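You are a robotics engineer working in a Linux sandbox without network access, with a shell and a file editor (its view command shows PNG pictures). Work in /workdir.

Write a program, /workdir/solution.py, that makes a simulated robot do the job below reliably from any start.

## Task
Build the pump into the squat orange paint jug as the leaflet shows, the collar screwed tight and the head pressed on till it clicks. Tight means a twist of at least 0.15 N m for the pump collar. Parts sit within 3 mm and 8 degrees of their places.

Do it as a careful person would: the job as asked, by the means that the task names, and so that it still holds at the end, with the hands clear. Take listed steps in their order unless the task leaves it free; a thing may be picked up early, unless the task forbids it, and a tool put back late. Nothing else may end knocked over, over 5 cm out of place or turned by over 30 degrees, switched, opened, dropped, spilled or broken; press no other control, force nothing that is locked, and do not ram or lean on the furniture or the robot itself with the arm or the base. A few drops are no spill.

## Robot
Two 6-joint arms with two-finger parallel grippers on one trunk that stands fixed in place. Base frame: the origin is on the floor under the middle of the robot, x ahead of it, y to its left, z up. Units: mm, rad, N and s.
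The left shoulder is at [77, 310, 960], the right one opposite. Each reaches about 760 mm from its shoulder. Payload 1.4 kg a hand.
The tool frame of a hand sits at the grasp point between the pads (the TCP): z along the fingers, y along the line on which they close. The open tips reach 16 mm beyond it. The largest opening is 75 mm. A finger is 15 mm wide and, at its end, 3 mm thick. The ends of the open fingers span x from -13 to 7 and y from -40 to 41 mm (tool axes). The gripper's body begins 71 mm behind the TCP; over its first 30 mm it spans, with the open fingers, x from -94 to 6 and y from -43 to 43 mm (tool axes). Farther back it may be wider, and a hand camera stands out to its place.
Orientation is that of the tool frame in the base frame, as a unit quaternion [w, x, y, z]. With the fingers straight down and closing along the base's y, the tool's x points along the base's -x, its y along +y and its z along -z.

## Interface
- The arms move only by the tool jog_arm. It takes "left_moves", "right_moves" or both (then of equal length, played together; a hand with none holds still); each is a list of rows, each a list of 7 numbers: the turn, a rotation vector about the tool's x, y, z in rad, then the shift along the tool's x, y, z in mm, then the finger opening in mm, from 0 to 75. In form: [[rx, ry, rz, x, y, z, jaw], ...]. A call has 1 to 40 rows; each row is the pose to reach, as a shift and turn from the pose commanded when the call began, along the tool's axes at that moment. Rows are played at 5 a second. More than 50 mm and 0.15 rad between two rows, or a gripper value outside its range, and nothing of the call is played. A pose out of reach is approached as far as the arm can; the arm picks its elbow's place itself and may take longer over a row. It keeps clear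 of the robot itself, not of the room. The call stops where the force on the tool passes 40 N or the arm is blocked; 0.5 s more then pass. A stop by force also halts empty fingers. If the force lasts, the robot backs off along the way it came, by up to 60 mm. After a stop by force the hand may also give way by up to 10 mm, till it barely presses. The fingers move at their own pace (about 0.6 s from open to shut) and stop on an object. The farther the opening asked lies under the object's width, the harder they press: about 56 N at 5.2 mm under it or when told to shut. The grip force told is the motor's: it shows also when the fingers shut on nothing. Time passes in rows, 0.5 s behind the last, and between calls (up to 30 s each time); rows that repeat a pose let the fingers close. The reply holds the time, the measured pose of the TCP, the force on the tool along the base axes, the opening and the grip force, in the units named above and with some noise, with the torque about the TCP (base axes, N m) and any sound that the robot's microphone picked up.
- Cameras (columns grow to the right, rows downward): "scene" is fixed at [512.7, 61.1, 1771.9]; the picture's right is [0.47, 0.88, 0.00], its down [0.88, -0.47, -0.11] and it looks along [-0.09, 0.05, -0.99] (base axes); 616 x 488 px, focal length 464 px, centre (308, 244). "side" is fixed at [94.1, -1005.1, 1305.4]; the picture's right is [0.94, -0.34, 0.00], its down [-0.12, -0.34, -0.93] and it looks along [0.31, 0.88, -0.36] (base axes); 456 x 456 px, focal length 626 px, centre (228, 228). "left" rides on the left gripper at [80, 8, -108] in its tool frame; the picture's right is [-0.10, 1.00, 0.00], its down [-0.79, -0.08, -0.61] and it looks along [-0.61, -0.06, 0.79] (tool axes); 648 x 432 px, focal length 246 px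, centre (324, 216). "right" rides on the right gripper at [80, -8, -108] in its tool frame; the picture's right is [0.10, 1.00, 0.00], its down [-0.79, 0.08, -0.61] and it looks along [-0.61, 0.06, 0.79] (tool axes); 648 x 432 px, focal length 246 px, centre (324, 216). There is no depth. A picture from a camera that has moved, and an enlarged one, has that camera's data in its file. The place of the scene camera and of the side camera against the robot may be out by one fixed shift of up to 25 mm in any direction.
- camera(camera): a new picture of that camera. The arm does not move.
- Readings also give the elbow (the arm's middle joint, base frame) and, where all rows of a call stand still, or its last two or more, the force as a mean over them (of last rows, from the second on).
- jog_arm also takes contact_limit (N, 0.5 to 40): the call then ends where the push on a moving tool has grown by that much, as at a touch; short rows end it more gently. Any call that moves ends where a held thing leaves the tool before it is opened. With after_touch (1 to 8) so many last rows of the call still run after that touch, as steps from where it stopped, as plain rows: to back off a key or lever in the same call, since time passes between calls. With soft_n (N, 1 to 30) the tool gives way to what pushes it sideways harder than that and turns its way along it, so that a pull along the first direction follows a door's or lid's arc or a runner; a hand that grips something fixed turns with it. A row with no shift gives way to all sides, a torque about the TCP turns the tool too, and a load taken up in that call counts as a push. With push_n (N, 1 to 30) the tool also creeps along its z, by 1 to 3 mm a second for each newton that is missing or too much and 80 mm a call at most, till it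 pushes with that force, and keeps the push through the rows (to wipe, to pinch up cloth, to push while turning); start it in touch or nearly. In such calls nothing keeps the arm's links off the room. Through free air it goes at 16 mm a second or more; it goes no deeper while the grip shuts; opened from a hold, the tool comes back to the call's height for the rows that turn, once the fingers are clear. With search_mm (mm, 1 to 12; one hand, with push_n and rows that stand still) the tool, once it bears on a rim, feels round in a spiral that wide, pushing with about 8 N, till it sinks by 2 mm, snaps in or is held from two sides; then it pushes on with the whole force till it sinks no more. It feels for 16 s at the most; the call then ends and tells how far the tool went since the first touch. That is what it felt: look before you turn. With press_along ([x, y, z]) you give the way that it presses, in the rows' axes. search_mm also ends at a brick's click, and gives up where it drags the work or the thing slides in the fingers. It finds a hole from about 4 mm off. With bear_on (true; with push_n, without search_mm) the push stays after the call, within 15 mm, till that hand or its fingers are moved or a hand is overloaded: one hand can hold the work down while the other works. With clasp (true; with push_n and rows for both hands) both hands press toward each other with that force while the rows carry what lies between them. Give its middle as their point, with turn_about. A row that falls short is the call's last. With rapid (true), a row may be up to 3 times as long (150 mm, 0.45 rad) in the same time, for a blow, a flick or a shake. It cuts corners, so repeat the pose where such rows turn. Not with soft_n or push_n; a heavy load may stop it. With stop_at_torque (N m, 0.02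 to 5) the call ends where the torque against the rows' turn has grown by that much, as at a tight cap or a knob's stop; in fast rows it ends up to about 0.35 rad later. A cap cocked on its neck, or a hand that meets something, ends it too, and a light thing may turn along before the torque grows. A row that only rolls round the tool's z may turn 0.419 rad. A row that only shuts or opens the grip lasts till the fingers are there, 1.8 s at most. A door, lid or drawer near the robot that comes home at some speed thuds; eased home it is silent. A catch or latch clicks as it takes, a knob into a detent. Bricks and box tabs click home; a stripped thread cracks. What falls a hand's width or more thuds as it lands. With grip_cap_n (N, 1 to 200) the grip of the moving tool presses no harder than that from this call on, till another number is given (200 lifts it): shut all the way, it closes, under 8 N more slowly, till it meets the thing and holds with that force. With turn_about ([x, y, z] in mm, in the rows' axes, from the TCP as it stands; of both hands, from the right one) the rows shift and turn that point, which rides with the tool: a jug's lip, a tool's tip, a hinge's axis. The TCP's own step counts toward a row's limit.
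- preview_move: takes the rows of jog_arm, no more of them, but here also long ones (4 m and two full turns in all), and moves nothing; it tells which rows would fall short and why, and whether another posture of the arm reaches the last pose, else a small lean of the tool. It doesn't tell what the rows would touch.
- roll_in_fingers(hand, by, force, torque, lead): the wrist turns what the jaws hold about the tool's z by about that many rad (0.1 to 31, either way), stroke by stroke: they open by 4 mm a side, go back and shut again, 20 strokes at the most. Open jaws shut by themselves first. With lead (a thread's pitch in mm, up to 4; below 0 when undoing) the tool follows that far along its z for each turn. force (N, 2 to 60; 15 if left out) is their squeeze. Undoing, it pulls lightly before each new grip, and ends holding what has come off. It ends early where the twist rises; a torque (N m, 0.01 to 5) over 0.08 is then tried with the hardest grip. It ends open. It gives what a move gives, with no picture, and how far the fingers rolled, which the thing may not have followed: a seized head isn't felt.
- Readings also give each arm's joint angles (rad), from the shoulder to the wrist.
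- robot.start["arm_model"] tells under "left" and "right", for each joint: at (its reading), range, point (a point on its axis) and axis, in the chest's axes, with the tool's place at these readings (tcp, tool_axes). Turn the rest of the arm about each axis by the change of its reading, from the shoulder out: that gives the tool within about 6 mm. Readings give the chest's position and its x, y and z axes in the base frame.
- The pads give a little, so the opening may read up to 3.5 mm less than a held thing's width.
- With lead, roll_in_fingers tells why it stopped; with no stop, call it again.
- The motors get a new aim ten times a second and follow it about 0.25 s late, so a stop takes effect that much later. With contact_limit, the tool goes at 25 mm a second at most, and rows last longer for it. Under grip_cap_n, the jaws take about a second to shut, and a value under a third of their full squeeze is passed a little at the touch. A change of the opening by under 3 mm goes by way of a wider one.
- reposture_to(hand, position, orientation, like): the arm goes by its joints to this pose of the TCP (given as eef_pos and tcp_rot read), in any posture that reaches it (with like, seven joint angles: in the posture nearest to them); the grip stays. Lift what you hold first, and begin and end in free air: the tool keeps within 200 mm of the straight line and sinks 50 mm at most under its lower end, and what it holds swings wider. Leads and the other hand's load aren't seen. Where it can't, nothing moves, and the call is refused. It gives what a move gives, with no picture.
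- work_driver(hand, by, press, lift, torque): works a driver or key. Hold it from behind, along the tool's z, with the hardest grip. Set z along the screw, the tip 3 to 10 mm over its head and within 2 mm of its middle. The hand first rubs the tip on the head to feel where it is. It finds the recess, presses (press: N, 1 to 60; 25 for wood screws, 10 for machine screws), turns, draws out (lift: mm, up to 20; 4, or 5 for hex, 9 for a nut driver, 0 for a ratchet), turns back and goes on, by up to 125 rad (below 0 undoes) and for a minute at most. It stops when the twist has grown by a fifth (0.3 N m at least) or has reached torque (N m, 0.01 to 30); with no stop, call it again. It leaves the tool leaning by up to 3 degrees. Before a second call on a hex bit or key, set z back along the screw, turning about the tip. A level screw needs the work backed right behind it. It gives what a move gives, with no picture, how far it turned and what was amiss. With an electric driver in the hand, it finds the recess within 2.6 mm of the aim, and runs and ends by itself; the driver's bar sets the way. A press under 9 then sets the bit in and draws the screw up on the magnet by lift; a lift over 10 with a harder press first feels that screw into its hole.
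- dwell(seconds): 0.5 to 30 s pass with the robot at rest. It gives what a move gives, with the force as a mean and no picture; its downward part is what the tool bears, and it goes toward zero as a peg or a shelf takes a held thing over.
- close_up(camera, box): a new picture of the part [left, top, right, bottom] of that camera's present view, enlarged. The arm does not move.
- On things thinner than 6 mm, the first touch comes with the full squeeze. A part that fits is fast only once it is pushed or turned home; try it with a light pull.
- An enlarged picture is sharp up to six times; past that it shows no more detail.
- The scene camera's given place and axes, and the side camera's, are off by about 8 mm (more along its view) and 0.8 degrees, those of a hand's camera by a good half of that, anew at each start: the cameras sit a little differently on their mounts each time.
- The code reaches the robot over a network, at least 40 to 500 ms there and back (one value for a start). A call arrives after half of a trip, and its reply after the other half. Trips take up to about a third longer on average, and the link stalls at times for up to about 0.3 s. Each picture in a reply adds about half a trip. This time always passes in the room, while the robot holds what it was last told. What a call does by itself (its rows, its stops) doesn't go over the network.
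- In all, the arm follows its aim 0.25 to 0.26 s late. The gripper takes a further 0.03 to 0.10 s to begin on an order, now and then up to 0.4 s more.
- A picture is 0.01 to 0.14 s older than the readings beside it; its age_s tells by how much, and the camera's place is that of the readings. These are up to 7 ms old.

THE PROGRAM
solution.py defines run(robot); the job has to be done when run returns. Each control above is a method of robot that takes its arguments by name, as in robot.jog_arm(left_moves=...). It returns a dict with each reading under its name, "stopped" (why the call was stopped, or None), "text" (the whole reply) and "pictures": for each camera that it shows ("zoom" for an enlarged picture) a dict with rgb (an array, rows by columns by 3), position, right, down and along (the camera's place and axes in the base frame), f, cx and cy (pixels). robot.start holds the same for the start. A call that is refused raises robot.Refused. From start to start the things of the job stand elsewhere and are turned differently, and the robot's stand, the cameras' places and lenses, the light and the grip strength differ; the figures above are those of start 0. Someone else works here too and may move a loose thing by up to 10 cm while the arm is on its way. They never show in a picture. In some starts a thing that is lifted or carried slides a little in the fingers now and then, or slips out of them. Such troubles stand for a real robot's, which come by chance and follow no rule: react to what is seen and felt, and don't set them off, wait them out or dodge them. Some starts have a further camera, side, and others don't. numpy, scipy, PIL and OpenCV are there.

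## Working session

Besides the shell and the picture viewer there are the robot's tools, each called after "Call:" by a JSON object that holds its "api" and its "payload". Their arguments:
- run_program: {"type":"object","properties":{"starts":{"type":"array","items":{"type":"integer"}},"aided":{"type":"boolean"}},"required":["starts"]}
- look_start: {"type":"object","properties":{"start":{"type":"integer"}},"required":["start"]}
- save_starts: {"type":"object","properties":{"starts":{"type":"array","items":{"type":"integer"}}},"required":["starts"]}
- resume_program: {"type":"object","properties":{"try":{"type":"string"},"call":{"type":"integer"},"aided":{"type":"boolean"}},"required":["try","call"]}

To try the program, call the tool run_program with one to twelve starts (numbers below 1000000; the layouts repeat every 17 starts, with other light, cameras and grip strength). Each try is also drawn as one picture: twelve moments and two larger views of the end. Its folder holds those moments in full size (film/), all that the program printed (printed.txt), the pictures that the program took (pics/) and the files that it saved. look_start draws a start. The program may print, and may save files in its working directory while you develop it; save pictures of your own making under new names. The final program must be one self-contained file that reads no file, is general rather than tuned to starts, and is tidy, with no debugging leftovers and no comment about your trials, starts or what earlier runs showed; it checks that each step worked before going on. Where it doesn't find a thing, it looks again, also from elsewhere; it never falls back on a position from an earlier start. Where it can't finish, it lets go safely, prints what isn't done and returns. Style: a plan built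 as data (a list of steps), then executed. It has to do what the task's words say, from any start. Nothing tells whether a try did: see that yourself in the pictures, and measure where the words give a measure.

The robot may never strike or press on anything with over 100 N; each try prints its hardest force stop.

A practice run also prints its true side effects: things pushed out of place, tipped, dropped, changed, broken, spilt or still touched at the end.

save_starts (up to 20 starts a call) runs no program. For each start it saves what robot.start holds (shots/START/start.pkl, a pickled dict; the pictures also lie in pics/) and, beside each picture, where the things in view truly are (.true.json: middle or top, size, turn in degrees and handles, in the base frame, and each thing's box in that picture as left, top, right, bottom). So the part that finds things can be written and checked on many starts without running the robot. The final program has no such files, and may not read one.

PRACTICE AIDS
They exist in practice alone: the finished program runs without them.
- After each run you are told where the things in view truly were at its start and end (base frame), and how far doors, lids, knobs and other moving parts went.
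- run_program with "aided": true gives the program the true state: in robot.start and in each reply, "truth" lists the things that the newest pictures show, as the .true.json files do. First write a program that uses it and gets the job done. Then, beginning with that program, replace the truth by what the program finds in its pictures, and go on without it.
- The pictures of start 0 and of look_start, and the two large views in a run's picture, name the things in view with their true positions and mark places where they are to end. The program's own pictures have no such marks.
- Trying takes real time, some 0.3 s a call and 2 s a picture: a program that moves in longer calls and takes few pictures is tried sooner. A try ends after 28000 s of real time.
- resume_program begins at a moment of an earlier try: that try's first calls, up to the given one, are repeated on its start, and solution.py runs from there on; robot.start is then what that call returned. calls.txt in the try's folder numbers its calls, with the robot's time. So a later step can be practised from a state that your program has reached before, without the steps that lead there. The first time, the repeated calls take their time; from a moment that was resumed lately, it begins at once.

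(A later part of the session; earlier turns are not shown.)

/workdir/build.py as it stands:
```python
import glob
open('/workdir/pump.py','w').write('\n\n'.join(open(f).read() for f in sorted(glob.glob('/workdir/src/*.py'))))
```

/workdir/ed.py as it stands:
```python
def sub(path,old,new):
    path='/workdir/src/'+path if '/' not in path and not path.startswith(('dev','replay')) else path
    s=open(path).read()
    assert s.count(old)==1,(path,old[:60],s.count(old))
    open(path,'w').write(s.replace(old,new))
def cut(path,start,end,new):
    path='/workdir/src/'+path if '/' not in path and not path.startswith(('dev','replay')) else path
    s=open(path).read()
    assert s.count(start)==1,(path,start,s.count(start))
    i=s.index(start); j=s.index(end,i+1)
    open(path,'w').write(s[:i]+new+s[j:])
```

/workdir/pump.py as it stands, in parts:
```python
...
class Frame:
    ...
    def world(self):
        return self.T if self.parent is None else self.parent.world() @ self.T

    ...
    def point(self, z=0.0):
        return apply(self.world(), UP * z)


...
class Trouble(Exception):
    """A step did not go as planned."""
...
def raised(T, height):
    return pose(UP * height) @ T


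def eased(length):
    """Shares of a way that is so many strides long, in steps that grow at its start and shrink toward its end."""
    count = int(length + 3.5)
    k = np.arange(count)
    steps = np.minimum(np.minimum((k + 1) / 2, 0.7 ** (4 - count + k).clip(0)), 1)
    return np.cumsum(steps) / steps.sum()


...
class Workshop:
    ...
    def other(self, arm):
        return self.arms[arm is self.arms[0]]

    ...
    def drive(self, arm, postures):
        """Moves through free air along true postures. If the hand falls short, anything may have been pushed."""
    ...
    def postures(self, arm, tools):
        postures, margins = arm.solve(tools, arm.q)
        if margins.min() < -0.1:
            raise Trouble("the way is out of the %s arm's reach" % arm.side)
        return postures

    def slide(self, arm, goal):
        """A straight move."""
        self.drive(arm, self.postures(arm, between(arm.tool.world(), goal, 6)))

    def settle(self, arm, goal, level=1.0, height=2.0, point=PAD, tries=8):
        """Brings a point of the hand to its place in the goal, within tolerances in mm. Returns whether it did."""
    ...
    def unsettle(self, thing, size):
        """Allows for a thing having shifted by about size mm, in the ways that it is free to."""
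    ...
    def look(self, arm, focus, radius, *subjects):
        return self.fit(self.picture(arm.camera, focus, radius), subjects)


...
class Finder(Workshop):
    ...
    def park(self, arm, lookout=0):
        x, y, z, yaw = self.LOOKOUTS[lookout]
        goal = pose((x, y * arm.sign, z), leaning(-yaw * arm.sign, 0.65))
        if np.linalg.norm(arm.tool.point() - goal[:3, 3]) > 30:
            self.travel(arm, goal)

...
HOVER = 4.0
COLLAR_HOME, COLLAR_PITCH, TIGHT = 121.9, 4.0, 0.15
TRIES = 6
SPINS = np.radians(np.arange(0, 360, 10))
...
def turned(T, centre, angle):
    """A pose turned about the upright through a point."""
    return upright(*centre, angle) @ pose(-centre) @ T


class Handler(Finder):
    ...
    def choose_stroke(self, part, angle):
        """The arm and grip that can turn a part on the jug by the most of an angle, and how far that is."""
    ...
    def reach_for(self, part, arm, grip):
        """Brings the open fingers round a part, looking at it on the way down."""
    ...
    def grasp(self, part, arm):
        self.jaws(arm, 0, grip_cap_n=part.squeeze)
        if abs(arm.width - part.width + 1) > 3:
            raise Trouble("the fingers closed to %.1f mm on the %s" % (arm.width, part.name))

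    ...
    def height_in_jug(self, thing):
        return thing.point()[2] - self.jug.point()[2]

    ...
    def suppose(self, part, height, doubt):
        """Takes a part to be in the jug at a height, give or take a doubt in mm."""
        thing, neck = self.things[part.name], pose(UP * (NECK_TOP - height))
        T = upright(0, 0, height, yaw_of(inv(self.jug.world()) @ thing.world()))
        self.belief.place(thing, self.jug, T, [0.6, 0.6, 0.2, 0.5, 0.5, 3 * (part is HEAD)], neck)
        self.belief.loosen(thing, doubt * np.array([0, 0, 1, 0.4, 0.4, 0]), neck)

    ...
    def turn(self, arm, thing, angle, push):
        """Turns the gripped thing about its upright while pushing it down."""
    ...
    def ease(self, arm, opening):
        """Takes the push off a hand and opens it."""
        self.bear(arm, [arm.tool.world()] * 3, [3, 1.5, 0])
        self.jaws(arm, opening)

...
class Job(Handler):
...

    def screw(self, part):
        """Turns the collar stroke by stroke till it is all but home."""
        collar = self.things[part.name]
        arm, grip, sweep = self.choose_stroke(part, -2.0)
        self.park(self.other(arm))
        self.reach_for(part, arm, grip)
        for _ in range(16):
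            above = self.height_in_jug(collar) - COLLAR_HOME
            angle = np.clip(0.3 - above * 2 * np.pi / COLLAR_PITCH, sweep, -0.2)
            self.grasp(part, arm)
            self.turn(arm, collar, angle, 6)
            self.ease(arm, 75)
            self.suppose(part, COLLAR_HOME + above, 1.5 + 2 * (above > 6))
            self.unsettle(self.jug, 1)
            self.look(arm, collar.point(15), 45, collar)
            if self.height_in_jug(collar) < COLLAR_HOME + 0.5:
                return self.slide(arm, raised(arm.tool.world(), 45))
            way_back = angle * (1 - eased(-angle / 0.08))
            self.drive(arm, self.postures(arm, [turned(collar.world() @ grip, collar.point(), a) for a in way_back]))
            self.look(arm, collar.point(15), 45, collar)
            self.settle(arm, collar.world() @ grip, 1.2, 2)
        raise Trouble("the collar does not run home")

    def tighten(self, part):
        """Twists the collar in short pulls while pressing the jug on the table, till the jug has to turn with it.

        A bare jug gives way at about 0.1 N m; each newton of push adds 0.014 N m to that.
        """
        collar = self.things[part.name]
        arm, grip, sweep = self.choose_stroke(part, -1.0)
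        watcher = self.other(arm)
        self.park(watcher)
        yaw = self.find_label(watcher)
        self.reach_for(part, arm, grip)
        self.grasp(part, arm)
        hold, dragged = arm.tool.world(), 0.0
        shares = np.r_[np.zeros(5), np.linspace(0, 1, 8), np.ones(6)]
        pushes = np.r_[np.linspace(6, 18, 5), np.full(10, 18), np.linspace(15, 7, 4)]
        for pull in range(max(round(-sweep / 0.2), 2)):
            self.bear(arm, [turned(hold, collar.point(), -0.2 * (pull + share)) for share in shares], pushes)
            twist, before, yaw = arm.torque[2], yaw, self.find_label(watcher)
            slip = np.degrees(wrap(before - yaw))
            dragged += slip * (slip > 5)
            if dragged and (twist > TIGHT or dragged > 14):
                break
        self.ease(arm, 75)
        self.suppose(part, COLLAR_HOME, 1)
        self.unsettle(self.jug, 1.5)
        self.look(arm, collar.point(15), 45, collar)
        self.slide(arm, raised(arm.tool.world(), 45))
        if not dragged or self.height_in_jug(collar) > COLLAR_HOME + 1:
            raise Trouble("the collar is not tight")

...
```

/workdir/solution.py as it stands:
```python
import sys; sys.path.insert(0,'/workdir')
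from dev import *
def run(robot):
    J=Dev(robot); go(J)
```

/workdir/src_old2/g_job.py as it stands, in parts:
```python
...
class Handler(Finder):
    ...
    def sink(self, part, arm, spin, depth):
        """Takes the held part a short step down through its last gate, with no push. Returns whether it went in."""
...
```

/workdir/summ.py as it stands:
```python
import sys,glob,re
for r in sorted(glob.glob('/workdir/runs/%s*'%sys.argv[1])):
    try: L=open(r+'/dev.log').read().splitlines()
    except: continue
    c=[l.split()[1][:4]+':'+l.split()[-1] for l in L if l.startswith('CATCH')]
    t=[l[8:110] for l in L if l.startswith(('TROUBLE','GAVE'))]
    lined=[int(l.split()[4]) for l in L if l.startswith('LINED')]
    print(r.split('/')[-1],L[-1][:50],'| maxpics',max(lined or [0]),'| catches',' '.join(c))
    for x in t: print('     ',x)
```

View /workdir/v/col.png

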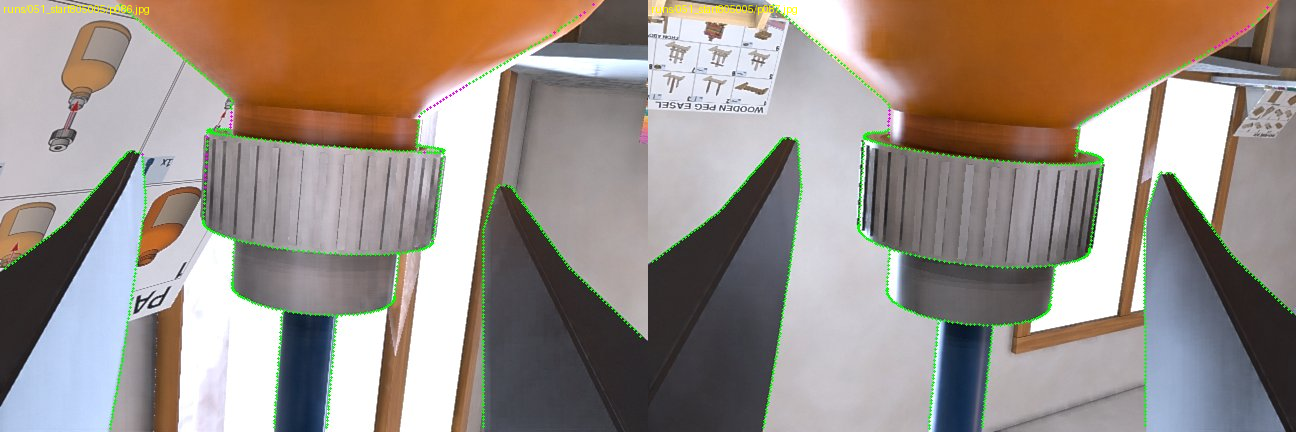

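```bash
cd /workdir && python3 - <<'E'
from ed import *
cut('g_job.py','    def screw(self, part):','    def tighten(self, part):','''    def thread_left(self, expected):
        """How far the collar has yet to sink. Glare on the jug's shoulder can make that look a little more."""
        seen = self.height_in_jug(self.things["collar"]) - COLLAR_HOME
        return np.clip(expected, seen - 0.8, seen)

    def screw(self, part):
        """Turns the collar stroke by stroke till it is all but home."""
        collar, expected = self.things[part.name], np.inf
        arm, grip, sweep = self.choose_stroke(part, -2.0)
        self.park(self.other(arm))
        self.reach_for(part, arm, grip)
        for _ in range(16):
            left = self.thread_left(expected)
            angle = np.clip(0.3 - left / COLLAR_LEAD, sweep, -0.2)
            self.grasp(part, arm)
            self.turn(arm, collar, angle, 6)
            self.ease(arm, 75)
            expected = left + 0.85 * angle * COLLAR_LEAD
            self.suppose(part, COLLAR_HOME + left, 1.5 + 2 * (left > 6))
            self.unsettle(self.jug, 1)
            self.look(arm, collar.point(15), 45, collar)
            if self.thread_left(expected) < 0.5:
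                return self.slide(arm, raised(arm.tool.world(), 45))
            way_back = angle * (1 - eased(-angle / 0.08))
            self.drive(arm, self.postures(arm, [turned(collar.world() @ grip, collar.point(), a) for a in way_back]))
            self.look(arm, collar.point(15), 45, collar)
            self.settle(arm, collar.world() @ grip, 1.2, 2)
        raise Trouble("the collar does not run home")

''')
sub('g_job.py','COLLAR_HOME, COLLAR_PITCH, TIGHT = 121.9, 4.0, 0.15\n','''COLLAR_HOME = 121.9
COLLAR_LEAD = 4.0 / (2 * np.pi)     # mm for each rad
TIGHT = 0.15                        # N m
''')
E
python3 build.py; awk 'length>120' pump.py; grep -n PITCH pump.py; python3 summ.py 051 | cut -c1-150; grep -h -A3 "TROUBLE" runs/050_start4118/dev.log | cut -c1-150;  grep -h -B6 "TROUBLE" runs/050_start4118/dev.log | cut -c1-170
python3 -c "
import random; random.seed(5); print([random.randrange(1000,58000)*17+k for k in (0,1,2,3,5,6,7,8,9,10,11,13)])"
```

```text
051_start123456 finished: calls 387 t 779.5 real 888 | maxpics 6 | catches barr:52.6
051_start150003 finished: calls 322 t 685.5 real 708 | maxpics 6 | catches 
051_start210007 finished: calls 400 t 774.8 real 885 | maxpics 6 | catches coll:133.2
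051_start333338 finished: calls 368 t 733.3 real 865 | maxpics 6 | catches coll:133.1
051_start4033 finished: calls 379 t 779.4 real 894 | maxpics 7 | catches 
051_start4152 finished: calls 406 t 745.3 real 849 | maxpics 6 | catches 
051_start4169 finished: calls 392 t 761.4 real 865 | maxpics 7 | catches coll:133.3
051_start4186 finished: calls 374 t 688.0 real 789 | maxpics 6 | catches 
051_start420011 finished: calls 328 t 684.0 real 759 | maxpics 4 | catches 
051_start640020 finished: calls 359 t 685.3 real 794 | maxpics 6 | catches 
051_start805005 finished: calls 377 t 855.6 real 930 | maxpics 7 | catches 
051_start910100 finished: calls 374 t 765.6 real 850 | maxpics 6 | catches coll:132.9
TROUBLE call 437 pic 156 Lost('it has lost the head')
p156 #438 scene f670 0.1s dtool jug:12/0.93 head:6/0.58 board:151/0.94 block:55/0.97
SPOT jug scene False [590.8 -60.6 740. ] yaw 0 None
p157 #439 left f245 0.2s dtool [ 4.2 -1.8  1.6] jug:34/0.91 board:151/0.94 block:46/0.90 leftF:71/0.99 leftF:68/0.99
  #435 jaws r 46.6 -> 46.8 F [-2.9 -4.2 -0.8] grip 0.0
  #436 drive r 9 asked [-0.  -0.  34.9] err [-0.6 -1.  -2.9] F [-0.6 -0.3 -1.7] w 46.8 q3 1.0
p152 #437 left f1473 0.2s dtool [-3.  -9.8 -5. ] jug:12/0.62 collar:86/0.38 ring:14/0.92 head:101/0.27 leftF:124/0.97
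p153 #437 left f1473 0.1s dtool [-1.8 -8.4 -3. ] jug:12/0.54 collar:87/0.40 ring:18/0.88 head:101/0.28 leftF:124/0.97
p154 #437 left f1473 0.1s dtool [-0.4 -9.2 -8.2] jug:17/0.67 piston:18/0.62 collar:167/0.22 ring:74/0.45 head:202/0.15 leftF:124/0.97
p155 #437 left f1473 0.2s dtool [-0.4 -0.5 -3.8] jug:19/0.66 piston:16/0.05 collar:196/0.30 ring:44/0.51 head:191/0.38 leftF:124/0.97
TROUBLE call 437 pic 156 Lost('it has lost the head')
[710974, 301581, 843423, 416435, 902926, 786239, 954540, 841321, 743436, 607522, 49311, 953254]
```

Call:
{"api": "run_program", "payload": {"starts": [710974,301581,843423,416435,902926,786239,954540,841321,743436,607522,49311,953254]}}

```text
start 710974: the program ran to its end; ended at 738 s after 383 calls; force stops 0; side effects: none; picture: runs/052_start710974/film.png
truly, at the start (base frame, mm): squat paint jug middle [612.0, -81.0, 807.0], turned -88.0 degrees; pump barrel middle [500.0, 181.0, 820.0], turned -96.0 degrees; valve ball middle [437.0, 112.0, 761.0], turned 174.0 degrees; pump spring middle [492.0, 106.0, 769.0], turned 174.0 degrees; pump piston middle [445.0, 187.0, 787.0], turned 174.0 degrees; dose ring middle [508.0, -175.0, 746.0], turned -169.0 degrees; pump collar middle [442.0, -209.0, 756.0], turned -73.0 degrees; pump head middle [530.0, -267.0, 776.0], turned -4.0 degrees; drying board middle [471.0, 149.0, 787.0], turned -96.0 degrees; peg block middle [531.0, -261.0, 758.0], turned -94.0 degrees
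truly, at the end (base frame, mm): squat paint jug middle [612.0, -79.0, 807.0], turned -97.0 degrees; pump barrel middle [612.0, -78.0, 820.0], turned -113.0 degrees; valve ball middle [612.0, -78.0, 821.0], turned 143.0 degrees; pump spring middle [612.0, -78.0, 848.0], turned 138.0 degrees; pump piston middle [612.0, -78.0, 900.0], turned 66.0 degrees; dose ring middle [612.0, -78.0, 900.0], turned -169.0 degrees; pump collar middle [612.0, -79.0, 877.0], turned 96.0 degrees; pump head middle [585.0, -74.0, 936.0], turned -98.0 degrees; peg block middle [530.0, -260.0, 758.0], turned -93.0 degrees; drying board middle [471.0, 149.0, 787.0], turned -96.0 degrees
SPOUT -60.5 -> -58.1 sd 0.29 label -96.1 off [0.1 0.3]
SPOUT -97.2 -> -97.0 sd 0.25 label -96.4 off [-0.5  0.6]
finished: calls 383 t 737.1 real 881

start 301581: the program ran to its end; ended at 770 s after 381 calls; force stops 0; side effects: none; picture: runs/052_start301581/film.png
truly, at the start (base frame, mm): squat paint jug middle [604.0, -36.0, 807.0], turned -94.0 degrees; pump barrel middle [486.0, 133.0, 820.0], turned -99.0 degrees; valve ball middle [420.0, 68.0, 761.0], turned 171.0 degrees; pump spring middle [474.0, 59.0, 769.0], turned 171.0 degrees; pump piston middle [432.0, 142.0, 787.0], turned 171.0 degrees; dose ring middle [491.0, -247.0, 746.0], turned -158.0 degrees; pump collar middle [521.0, -177.0, 756.0], turned -89.0 degrees; pump head middle [612.0, -182.0, 776.0], turned 9.0 degrees; drying board middle [456.0, 103.0, 787.0], turned -99.0 degrees; peg block middle [611.0, -176.0, 758.0], turned -81.0 degrees
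truly, at the end (base frame, mm): squat paint jug middle [604.0, -33.0, 807.0], turned -105.0 degrees; pump barrel middle [605.0, -33.0, 820.0], turned -118.0 degrees; valve ball middle [605.0, -33.0, 821.0], turned 150.0 degrees; pump spring middle [605.0, -32.0, 848.0], turned 150.0 degrees; pump piston middle [605.0, -32.0, 900.0], turned 129.0 degrees; dose ring middle [605.0, -33.0, 900.0], turned -138.0 degrees; pump collar middle [604.0, -33.0, 877.0], turned 85.0 degrees; pump head middle [579.0, -25.0, 936.0], turned -106.0 degrees; drying board middle [455.0, 103.0, 787.0], turned -99.0 degrees
TROUBLE call 272 pic 101 Trouble('the collar is not tight')
SPOUT -59.1 -> -56.7 sd 0.22 label -104.8 off [0.2 0.2]
SPOUT -106.6 -> -105.6 sd 0.20 label -105.0 off [0.2 0.7]
finished: calls 381 t 768.7 real 909

start 843423: the program ran to its end; ended at 698 s after 353 calls; force stops 0; side effects: none; picture: runs/052_start843423/film.png
truly, at the start (base frame, mm): squat paint jug middle [601.0, -59.0, 807.0], turned -59.0 degrees; pump barrel middle [483.0, 197.0, 820.0], turned -71.0 degrees; valve ball middle [456.0, 108.0, 761.0], turned -161.0 degrees; pump spring middle [508.0, 126.0, 769.0], turned -161.0 degrees; pump piston middle [431.0, 179.0, 787.0], turned -161.0 degrees; dose ring middle [445.0, -314.0, 746.0], turned 158.0 degrees; pump collar middle [460.0, -72.0, 756.0], turned -90.0 degrees; pump head middle [505.0, -241.0, 776.0], turned -6.0 degrees; peg block middle [505.0, -234.0, 758.0], turned -96.0 degrees; drying board middle [471.0, 156.0, 787.0], turned -71.0 degrees
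truly, at the end (base frame, mm): squat paint jug middle [600.0, -55.0, 807.0], turned -71.0 degrees; pump barrel middle [600.0, -55.0, 820.0], turned -112.0 degrees; valve ball middle [600.0, -55.0, 821.0], turned 157.0 degrees; pump spring middle [600.0, -55.0, 848.0], turned 170.0 degrees; pump piston middle [601.0, -54.0, 900.0], turned 138.0 degrees; dose ring middle [600.0, -55.0, 900.0], turned 178.0 degrees; pump collar middle [600.0, -55.0, 877.0], turned 57.0 degrees; pump head middle [575.0, -63.0, 936.0], turned -72.0 degrees; peg block middle [504.0, -234.0, 758.0], turned -95.0 degrees; drying board middle [470.0, 155.0, 787.0], turned -70.0 degrees
SPOUT -55.0 -> -52.4 sd 0.28 label -70.6 off [0. 0.]
SPOUT -71.8 -> -71.7 sd 0.23 label -70.6 off [-0.5  0. ]
finished: calls 353 t 697.5 real 839

start 416435: the program ran to its end; ended at 752 s after 370 calls; force stops 0; side effects: none; picture: runs/052_start416435/film.png
truly, at the start (base frame, mm): squat paint jug middle [601.0, -25.0, 807.0], turned -86.0 degrees; pump barrel middle [474.0, 198.0, 820.0], turned -105.0 degrees; valve ball middle [401.0, 139.0, 761.0], turned 165.0 degrees; pump spring middle [455.0, 125.0, 769.0], turned 165.0 degrees; pump piston middle [421.0, 212.0, 787.0], turned 165.0 degrees; dose ring middle [479.0, -302.0, 746.0], turned -172.0 degrees; pump collar middle [488.0, -181.0, 756.0], turned -82.0 degrees; pump head middle [609.0, -184.0, 776.0], turned 18.0 degrees; drying board middle [441.0, 170.0, 787.0], turned -105.0 degrees
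truly, at the end (base frame, mm): squat paint jug middle [601.0, -19.0, 807.0], turned -96.0 degrees; pump barrel middle [602.0, -19.0, 820.0], turned -151.0 degrees; valve ball middle [602.0, -19.0, 821.0], turned 119.0 degrees; pump spring middle [602.0, -19.0, 848.0], turned 136.0 degrees; pump piston middle [601.0, -19.0, 900.0], turned 45.0 degrees; dose ring middle [601.0, -18.0, 900.0], turned -144.0 degrees; pump collar middle [601.0, -19.0, 877.0], turned 88.0 degrees; pump head middle [574.0, -15.0, 935.0], turned -97.0 degrees; drying board middle [440.0, 171.0, 787.0], turned -104.0 degrees
SPOUT -48.0 -> -45.9 sd 0.27 label -93.6 off [-0.  -0.1]
SPOUT -93.8 -> -94.8 sd 0.22 label -93.8 off [-0.5  0.2]
finished: calls 370 t 751.1 real 890

start 902926: the program ran to its end; ended at 782 s after 377 calls; force stops 0; side effects: none; picture: runs/052_start902926/film.png
truly, at the start (base frame, mm): squat paint jug middle [555.0, -93.0, 807.0], turned -116.0 degrees; pump barrel middle [507.0, 103.0, 820.0], turned -93.0 degrees; valve ball middle [448.0, 32.0, 761.0], turned 177.0 degrees; pump spring middle [503.0, 29.0, 769.0], turned 177.0 degrees; pump piston middle [452.0, 107.0, 787.0], turned 177.0 degrees; dose ring middle [427.0, -298.0, 746.0], turned -175.0 degrees; pump collar middle [437.0, -189.0, 756.0], turned -74.0 degrees; pump head middle [570.0, -241.0, 776.0], turned -18.0 degrees; drying board middle [480.0, 70.0, 787.0], turned -93.0 degrees; peg block middle [572.0, -235.0, 758.0], turned -108.0 degrees
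truly, at the end (base frame, mm): squat paint jug middle [550.0, -94.0, 807.0], turned -130.0 degrees; pump barrel middle [550.0, -94.0, 820.0], turned -127.0 degrees; valve ball middle [550.0, -94.0, 821.0], turned 157.0 degrees; pump spring middle [551.0, -94.0, 848.0], turned 138.0 degrees; pump piston middle [550.0, -94.0, 900.0], turned 79.0 degrees; dose ring middle [550.0, -94.0, 900.0], turned -158.0 degrees; pump collar middle [550.0, -94.0, 877.0], turned 81.0 degrees; pump head middle [529.0, -76.0, 936.0], turned -131.0 degrees; peg block middle [572.0, -235.0, 758.0], turned -108.0 degrees; drying board middle [480.0, 70.0, 787.0], turned -93.0 degrees
SPOUT -74.4 -> -72.8 sd 0.21 label -130.4 off [0.3 0.4]
SPOUT -131.3 -> -131.7 sd 0.22 label -130.5 off [-0.8  0.5]
finished: calls 377 t 780.9 real 863

start 786239: the program ran to its end; ended at 944 s after 403 calls; force stops 0; side effects: none; picture: runs/052_start786239/film.png
truly, at the start (base frame, mm): squat paint jug middle [599.0, -41.0, 807.0], turned -85.0 degrees; pump barrel middle [482.0, 173.0, 820.0], turned -93.0 degrees; valve ball middle [423.0, 101.0, 761.0], turned 177.0 degrees; pump spring middle [478.0, 98.0, 769.0], turned 177.0 degrees; pump piston middle [427.0, 176.0, 787.0], turned 177.0 degrees; dose ring middle [394.0, -185.0, 746.0], turned -156.0 degrees; pump collar middle [465.0, -59.0, 756.0], turned -100.0 degrees; pump head middle [577.0, -189.0, 776.0], turned -2.0 degrees; drying board middle [455.0, 139.0, 787.0], turned -93.0 degrees; peg block middle [577.0, -182.0, 758.0], turned -92.0 degrees
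truly, at the end (base frame, mm): squat paint jug middle [598.0, -37.0, 807.0], turned -98.0 degrees; pump barrel middle [599.0, -36.0, 820.0], turned -119.0 degrees; valve ball middle [599.0, -36.0, 821.0], turned -163.0 degrees; pump spring middle [599.0, -37.0, 848.0], turned 152.0 degrees; pump piston middle [598.0, -37.0, 900.0], turned 71.0 degrees; dose ring middle [598.0, -36.0, 900.0], turned -108.0 degrees; pump collar middle [598.0, -37.0, 877.0], turned 56.0 degrees; pump head middle [572.0, -33.0, 937.0], turned -98.0 degrees; drying board middle [456.0, 140.0, 787.0], turned -93.0 degrees; peg block middle [576.0, -182.0, 758.0], turned -91.0 degrees
TROUBLE call 342 pic 123 Trouble('the head has tipped in the fingers')
SPOUT -51.2 -> -49.1 sd 0.23 label -97.7 off [0.  0.3]
SPOUT -98.8 -> -98.7 sd 0.22 label -97.8 off [-0.   0.1]
finished: calls 403 t 941.5 real 985

start 954540: the program ran to its end; ended at 787 s after 379 calls; force stops 0; side effects: none; picture: runs/052_start954540/film.png
truly, at the start (base frame, mm): squat paint jug middle [556.0, -31.0, 807.0], turned -69.0 degrees; pump barrel middle [542.0, 193.0, 820.0], turned -74.0 degrees; valve ball middle [509.0, 106.0, 761.0], turned -164.0 degrees; pump spring middle [562.0, 121.0, 769.0], turned -164.0 degrees; pump piston middle [489.0, 178.0, 787.0], turned -164.0 degrees; dose ring middle [455.0, -281.0, 746.0], turned -176.0 degrees; pump collar middle [476.0, -218.0, 756.0], turned -109.0 degrees; pump head middle [569.0, -271.0, 776.0], turned 5.0 degrees; drying board middle [527.0, 152.0, 787.0], turned -74.0 degrees; peg block middle [569.0, -264.0, 758.0], turned -85.0 degrees
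truly, at the end (base frame, mm): squat paint jug middle [555.0, -29.0, 807.0], turned -75.0 degrees; pump barrel middle [556.0, -29.0, 820.0], turned -92.0 degrees; valve ball middle [556.0, -29.0, 821.0], turned 69.0 degrees; pump spring middle [556.0, -29.0, 848.0], turned 146.0 degrees; pump piston middle [556.0, -29.0, 900.0], turned 161.0 degrees; dose ring middle [556.0, -29.0, 900.0], turned -148.0 degrees; pump collar middle [555.0, -29.0, 877.0], turned 74.0 degrees; pump head middle [530.0, -35.0, 936.0], turned -77.0 degrees; peg block middle [569.0, -264.0, 758.0], turned -85.0 degrees; drying board middle [527.0, 153.0, 787.0], turned -74.0 degrees
SPOUT -69.9 -> -67.0 sd 0.21 label -76.1 off [0.4 0.3]
SPOUT -77.8 -> -77.6 sd 0.21 label -76.2 off [0.2 0.1]
finished: calls 379 t 785.9 real 887

start 841321: the program ran to its end; ended at 791 s after 356 calls; force stops 0; side effects: none; picture: runs/052_start841321/film.png
truly, at the start (base frame, mm): squat paint jug middle [538.0, -79.0, 807.0], turned -73.0 degrees; pump barrel middle [578.0, 125.0, 820.0], turned -114.0 degrees; valve ball middle [497.0, 80.0, 761.0], turned 156.0 degrees; pump spring middle [547.0, 57.0, 769.0], turned 156.0 degrees; pump piston middle [528.0, 148.0, 787.0], turned 156.0 degrees; dose ring middle [389.0, -267.0, 746.0], turned 167.0 degrees; pump collar middle [405.0, -188.0, 756.0], turned -80.0 degrees; pump head middle [521.0, -277.0, 776.0], turned 6.0 degrees; drying board middle [541.0, 104.0, 787.0], turned -114.0 degrees; peg block middle [521.0, -270.0, 758.0], turned -84.0 degrees
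truly, at the end (base frame, mm): squat paint jug middle [534.0, -79.0, 807.0], turned -87.0 degrees; pump barrel middle [534.0, -79.0, 820.0], turned -153.0 degrees; valve ball middle [534.0, -79.0, 821.0], turned -109.0 degrees; pump spring middle [534.0, -80.0, 848.0], turned 135.0 degrees; pump piston middle [534.0, -79.0, 900.0], turned 96.0 degrees; dose ring middle [534.0, -79.0, 900.0], turned 145.0 degrees; pump collar middle [534.0, -79.0, 877.0], turned 97.0 degrees; pump head middle [508.0, -80.0, 937.0], turned -88.0 degrees; peg block middle [520.0, -270.0, 758.0], turned -83.0 degrees; drying board middle [539.0, 105.0, 787.0], turned -114.0 degrees
SPOUT -70.4 -> -68.5 sd 0.30 label -86.7 off [ 0.8 -0.3]
SPOUT -87.6 -> -87.8 sd 0.25 label -86.8 off [ 0.9 -0.4]
finished: calls 356 t 789.7 real 892

start 743436: the program ran to its end; ended at 736 s after 356 calls; force stops 0; side effects: none; picture: runs/052_start743436/film.png
truly, at the start (base frame, mm): squat paint jug middle [555.0, -52.0, 807.0], turned -105.0 degrees; pump barrel middle [532.0, 157.0, 820.0], turned -111.0 degrees; valve ball middle [454.0, 106.0, 761.0], turned 159.0 degrees; pump spring middle [506.0, 87.0, 769.0], turned 159.0 degrees; pump piston middle [481.0, 176.0, 787.0], turned 159.0 degrees; dose ring middle [440.0, -313.0, 746.0], turned 143.0 degrees; pump collar middle [432.0, -140.0, 756.0], turned -95.0 degrees; pump head middle [580.0, -219.0, 776.0], turned -15.0 degrees; drying board middle [497.0, 133.0, 787.0], turned -111.0 degrees
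truly, at the end (base frame, mm): squat paint jug middle [555.0, -51.0, 807.0], turned -111.0 degrees; pump barrel middle [556.0, -51.0, 820.0], turned -128.0 degrees; valve ball middle [556.0, -51.0, 821.0], turned 153.0 degrees; pump spring middle [555.0, -50.0, 848.0], turned 141.0 degrees; pump piston middle [556.0, -50.0, 900.0], turned 81.0 degrees; dose ring middle [555.0, -51.0, 900.0], turned 171.0 degrees; pump collar middle [555.0, -51.0, 877.0], turned 84.0 degrees; pump head middle [531.0, -40.0, 936.0], turned -112.0 degrees; drying board middle [497.0, 133.0, 787.0], turned -111.0 degrees; peg block middle [582.0, -213.0, 758.0], turned -105.0 degrees
SPOUT -51.0 -> -50.3 sd 0.29 label -109.5 off [ 0.  -0.2]
SPOUT -110.3 -> -110.0 sd 0.24 label -110.0 off [-0.2  0.1]
finished: calls 356 t 734.8 real 853

start 607522: the program ran to its end; ended at 715 s after 362 calls; force stops 0; side effects: none; picture: runs/052_start607522/film.png
truly, at the start (base frame, mm): squat paint jug middle [530.0, -43.0, 807.0], turned -74.0 degrees; pump barrel middle [557.0, 209.0, 820.0], turned -86.0 degrees; valve ball middle [507.0, 131.0, 761.0], turned -176.0 degrees; pump spring middle [562.0, 135.0, 769.0], turned -176.0 degrees; pump piston middle [502.0, 205.0, 787.0], turned -176.0 degrees; dose ring middle [475.0, -275.0, 746.0], turned 158.0 degrees; pump collar middle [410.0, -108.0, 756.0], turned -101.0 degrees; pump head middle [555.0, -235.0, 776.0], turned -17.0 degrees; peg block middle [556.0, -229.0, 758.0], turned -107.0 degrees
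truly, at the end (base frame, mm): squat paint jug middle [528.0, -42.0, 807.0], turned -79.0 degrees; pump barrel middle [528.0, -41.0, 820.0], turned -124.0 degrees; valve ball middle [528.0, -41.0, 821.0], turned 137.0 degrees; pump spring middle [528.0, -41.0, 848.0], turned 141.0 degrees; pump piston middle [528.0, -42.0, 900.0], turned 143.0 degrees; dose ring middle [528.0, -42.0, 900.0], turned -173.0 degrees; pump collar middle [528.0, -42.0, 877.0], turned 63.0 degrees; pump head middle [502.0, -46.0, 937.0], turned -80.0 degrees; peg block middle [556.0, -229.0, 758.0], turned -107.0 degrees; drying board middle [533.0, 173.0, 787.0], turned -85.0 degrees
SPOUT -61.1 -> -59.5 sd 0.24 label -78.8 off [0.1 0.3]
SPOUT -79.7 -> -80.4 sd 0.22 label -78.8 off [-0.7  0.4]
finished: calls 362 t 714.5 real 839

start 49311: the program ran to its end; ended at 788 s after 376 calls; force stops 0; side effects: none; picture: runs/052_start49311/film.png
truly, at the start (base frame, mm): squat paint jug middle [555.0, -72.0, 807.0], turned -98.0 degrees; pump barrel middle [520.0, 140.0, 820.0], turned -73.0 degrees; valve ball middle [489.0, 53.0, 761.0], turned -163.0 degrees; pump spring middle [541.0, 68.0, 769.0], turned -163.0 degrees; pump piston middle [467.0, 124.0, 787.0], turned -163.0 degrees; dose ring middle [393.0, -197.0, 746.0], turned -145.0 degrees; pump collar middle [414.0, -104.0, 756.0], turned -53.0 degrees; pump head middle [519.0, -212.0, 776.0], turned -25.0 degrees; drying board middle [506.0, 99.0, 787.0], turned -73.0 degrees; peg block middle [522.0, -206.0, 758.0], turned -115.0 degrees
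truly, at the end (base frame, mm): squat paint jug middle [554.0, -71.0, 807.0], turned -103.0 degrees; pump barrel middle [555.0, -71.0, 820.0], turned -98.0 degrees; valve ball middle [555.0, -71.0, 821.0], turned -17.0 degrees; pump spring middle [555.0, -71.0, 848.0], turned 177.0 degrees; pump piston middle [555.0, -71.0, 900.0], turned 130.0 degrees; dose ring middle [554.0, -71.0, 900.0], turned -105.0 degrees; pump collar middle [554.0, -71.0, 877.0], turned 112.0 degrees; pump head middle [529.0, -64.0, 937.0], turned -105.0 degrees; peg block middle [523.0, -206.0, 758.0], turned -116.0 degrees; drying board middle [505.0, 100.0, 787.0], turned -73.0 degrees
SPOUT -63.0 -> -61.5 sd 0.23 label -102.1 off [ 0.4 -0.2]
SPOUT -103.0 -> -103.5 sd 0.24 label -102.1 off [ 0.  -0.1]
finished: calls 376 t 787.1 real 882

start 953254: the program ran to its end; ended at 781 s after 360 calls; force stops 0; side effects: none; picture: runs/052_start953254/film.png
truly, at the start (base frame, mm): squat paint jug middle [575.0, -28.0, 807.0], turned -98.0 degrees; pump barrel middle [498.0, 205.0, 820.0], turned -68.0 degrees; valve ball middle [474.0, 115.0, 761.0], turned -158.0 degrees; pump spring middle [525.0, 135.0, 769.0], turned -158.0 degrees; pump piston middle [447.0, 184.0, 787.0], turned -158.0 degrees; dose ring middle [381.0, -277.0, 746.0], turned 177.0 degrees; pump collar middle [452.0, -71.0, 756.0], turned -125.0 degrees; pump head middle [526.0, -218.0, 776.0], turned -34.0 degrees; peg block middle [530.0, -212.0, 758.0], turned -124.0 degrees; drying board middle [487.0, 163.0, 787.0], turned -68.0 degrees
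truly, at the end (base frame, mm): squat paint jug middle [573.0, -27.0, 807.0], turned -111.0 degrees; pump barrel middle [573.0, -26.0, 820.0], turned -103.0 degrees; valve ball middle [573.0, -26.0, 821.0], turned -169.0 degrees; pump spring middle [573.0, -27.0, 848.0], turned 134.0 degrees; pump piston middle [572.0, -27.0, 900.0], turned 87.0 degrees; dose ring middle [573.0, -27.0, 900.0], turned -114.0 degrees; pump collar middle [573.0, -27.0, 877.0], turned 30.0 degrees; pump head middle [548.0, -16.0, 937.0], turned -112.0 degrees; drying board middle [486.0, 163.0, 787.0], turned -68.0 degrees; peg block middle [529.0, -213.0, 758.0], turned -124.0 degrees
SPOUT -52.5 -> -51.1 sd 0.23 label -111.2 off [-0.4  0.9]
SPOUT -112.5 -> -111.9 sd 0.22 label -111.3 off [-0.5  0.7]
finished: calls 360 t 779.1 real 877
```

```bash
cd /workdir && python3 build.py && awk 'length>120' pump.py | head && cp pump.py solution.py && wc solution.py && cmp pump.py pump_051.py; grep -n "open(\|import \|pickle\|truth\|TODO\|start 0\|trial\|debug" solution.py
```

```text
  2129  12480 104727 solution.py
pump.py pump_051.py differ: byte 74401, line 1522
7:from contextlib import suppress
8:from dataclasses import dataclass, replace
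10:import cv2
11:import numpy as np
12:from scipy.spatial import ConvexHull
13:from scipy.spatial.distance import cdist
14:from scipy.spatial.transform import Rotation
```

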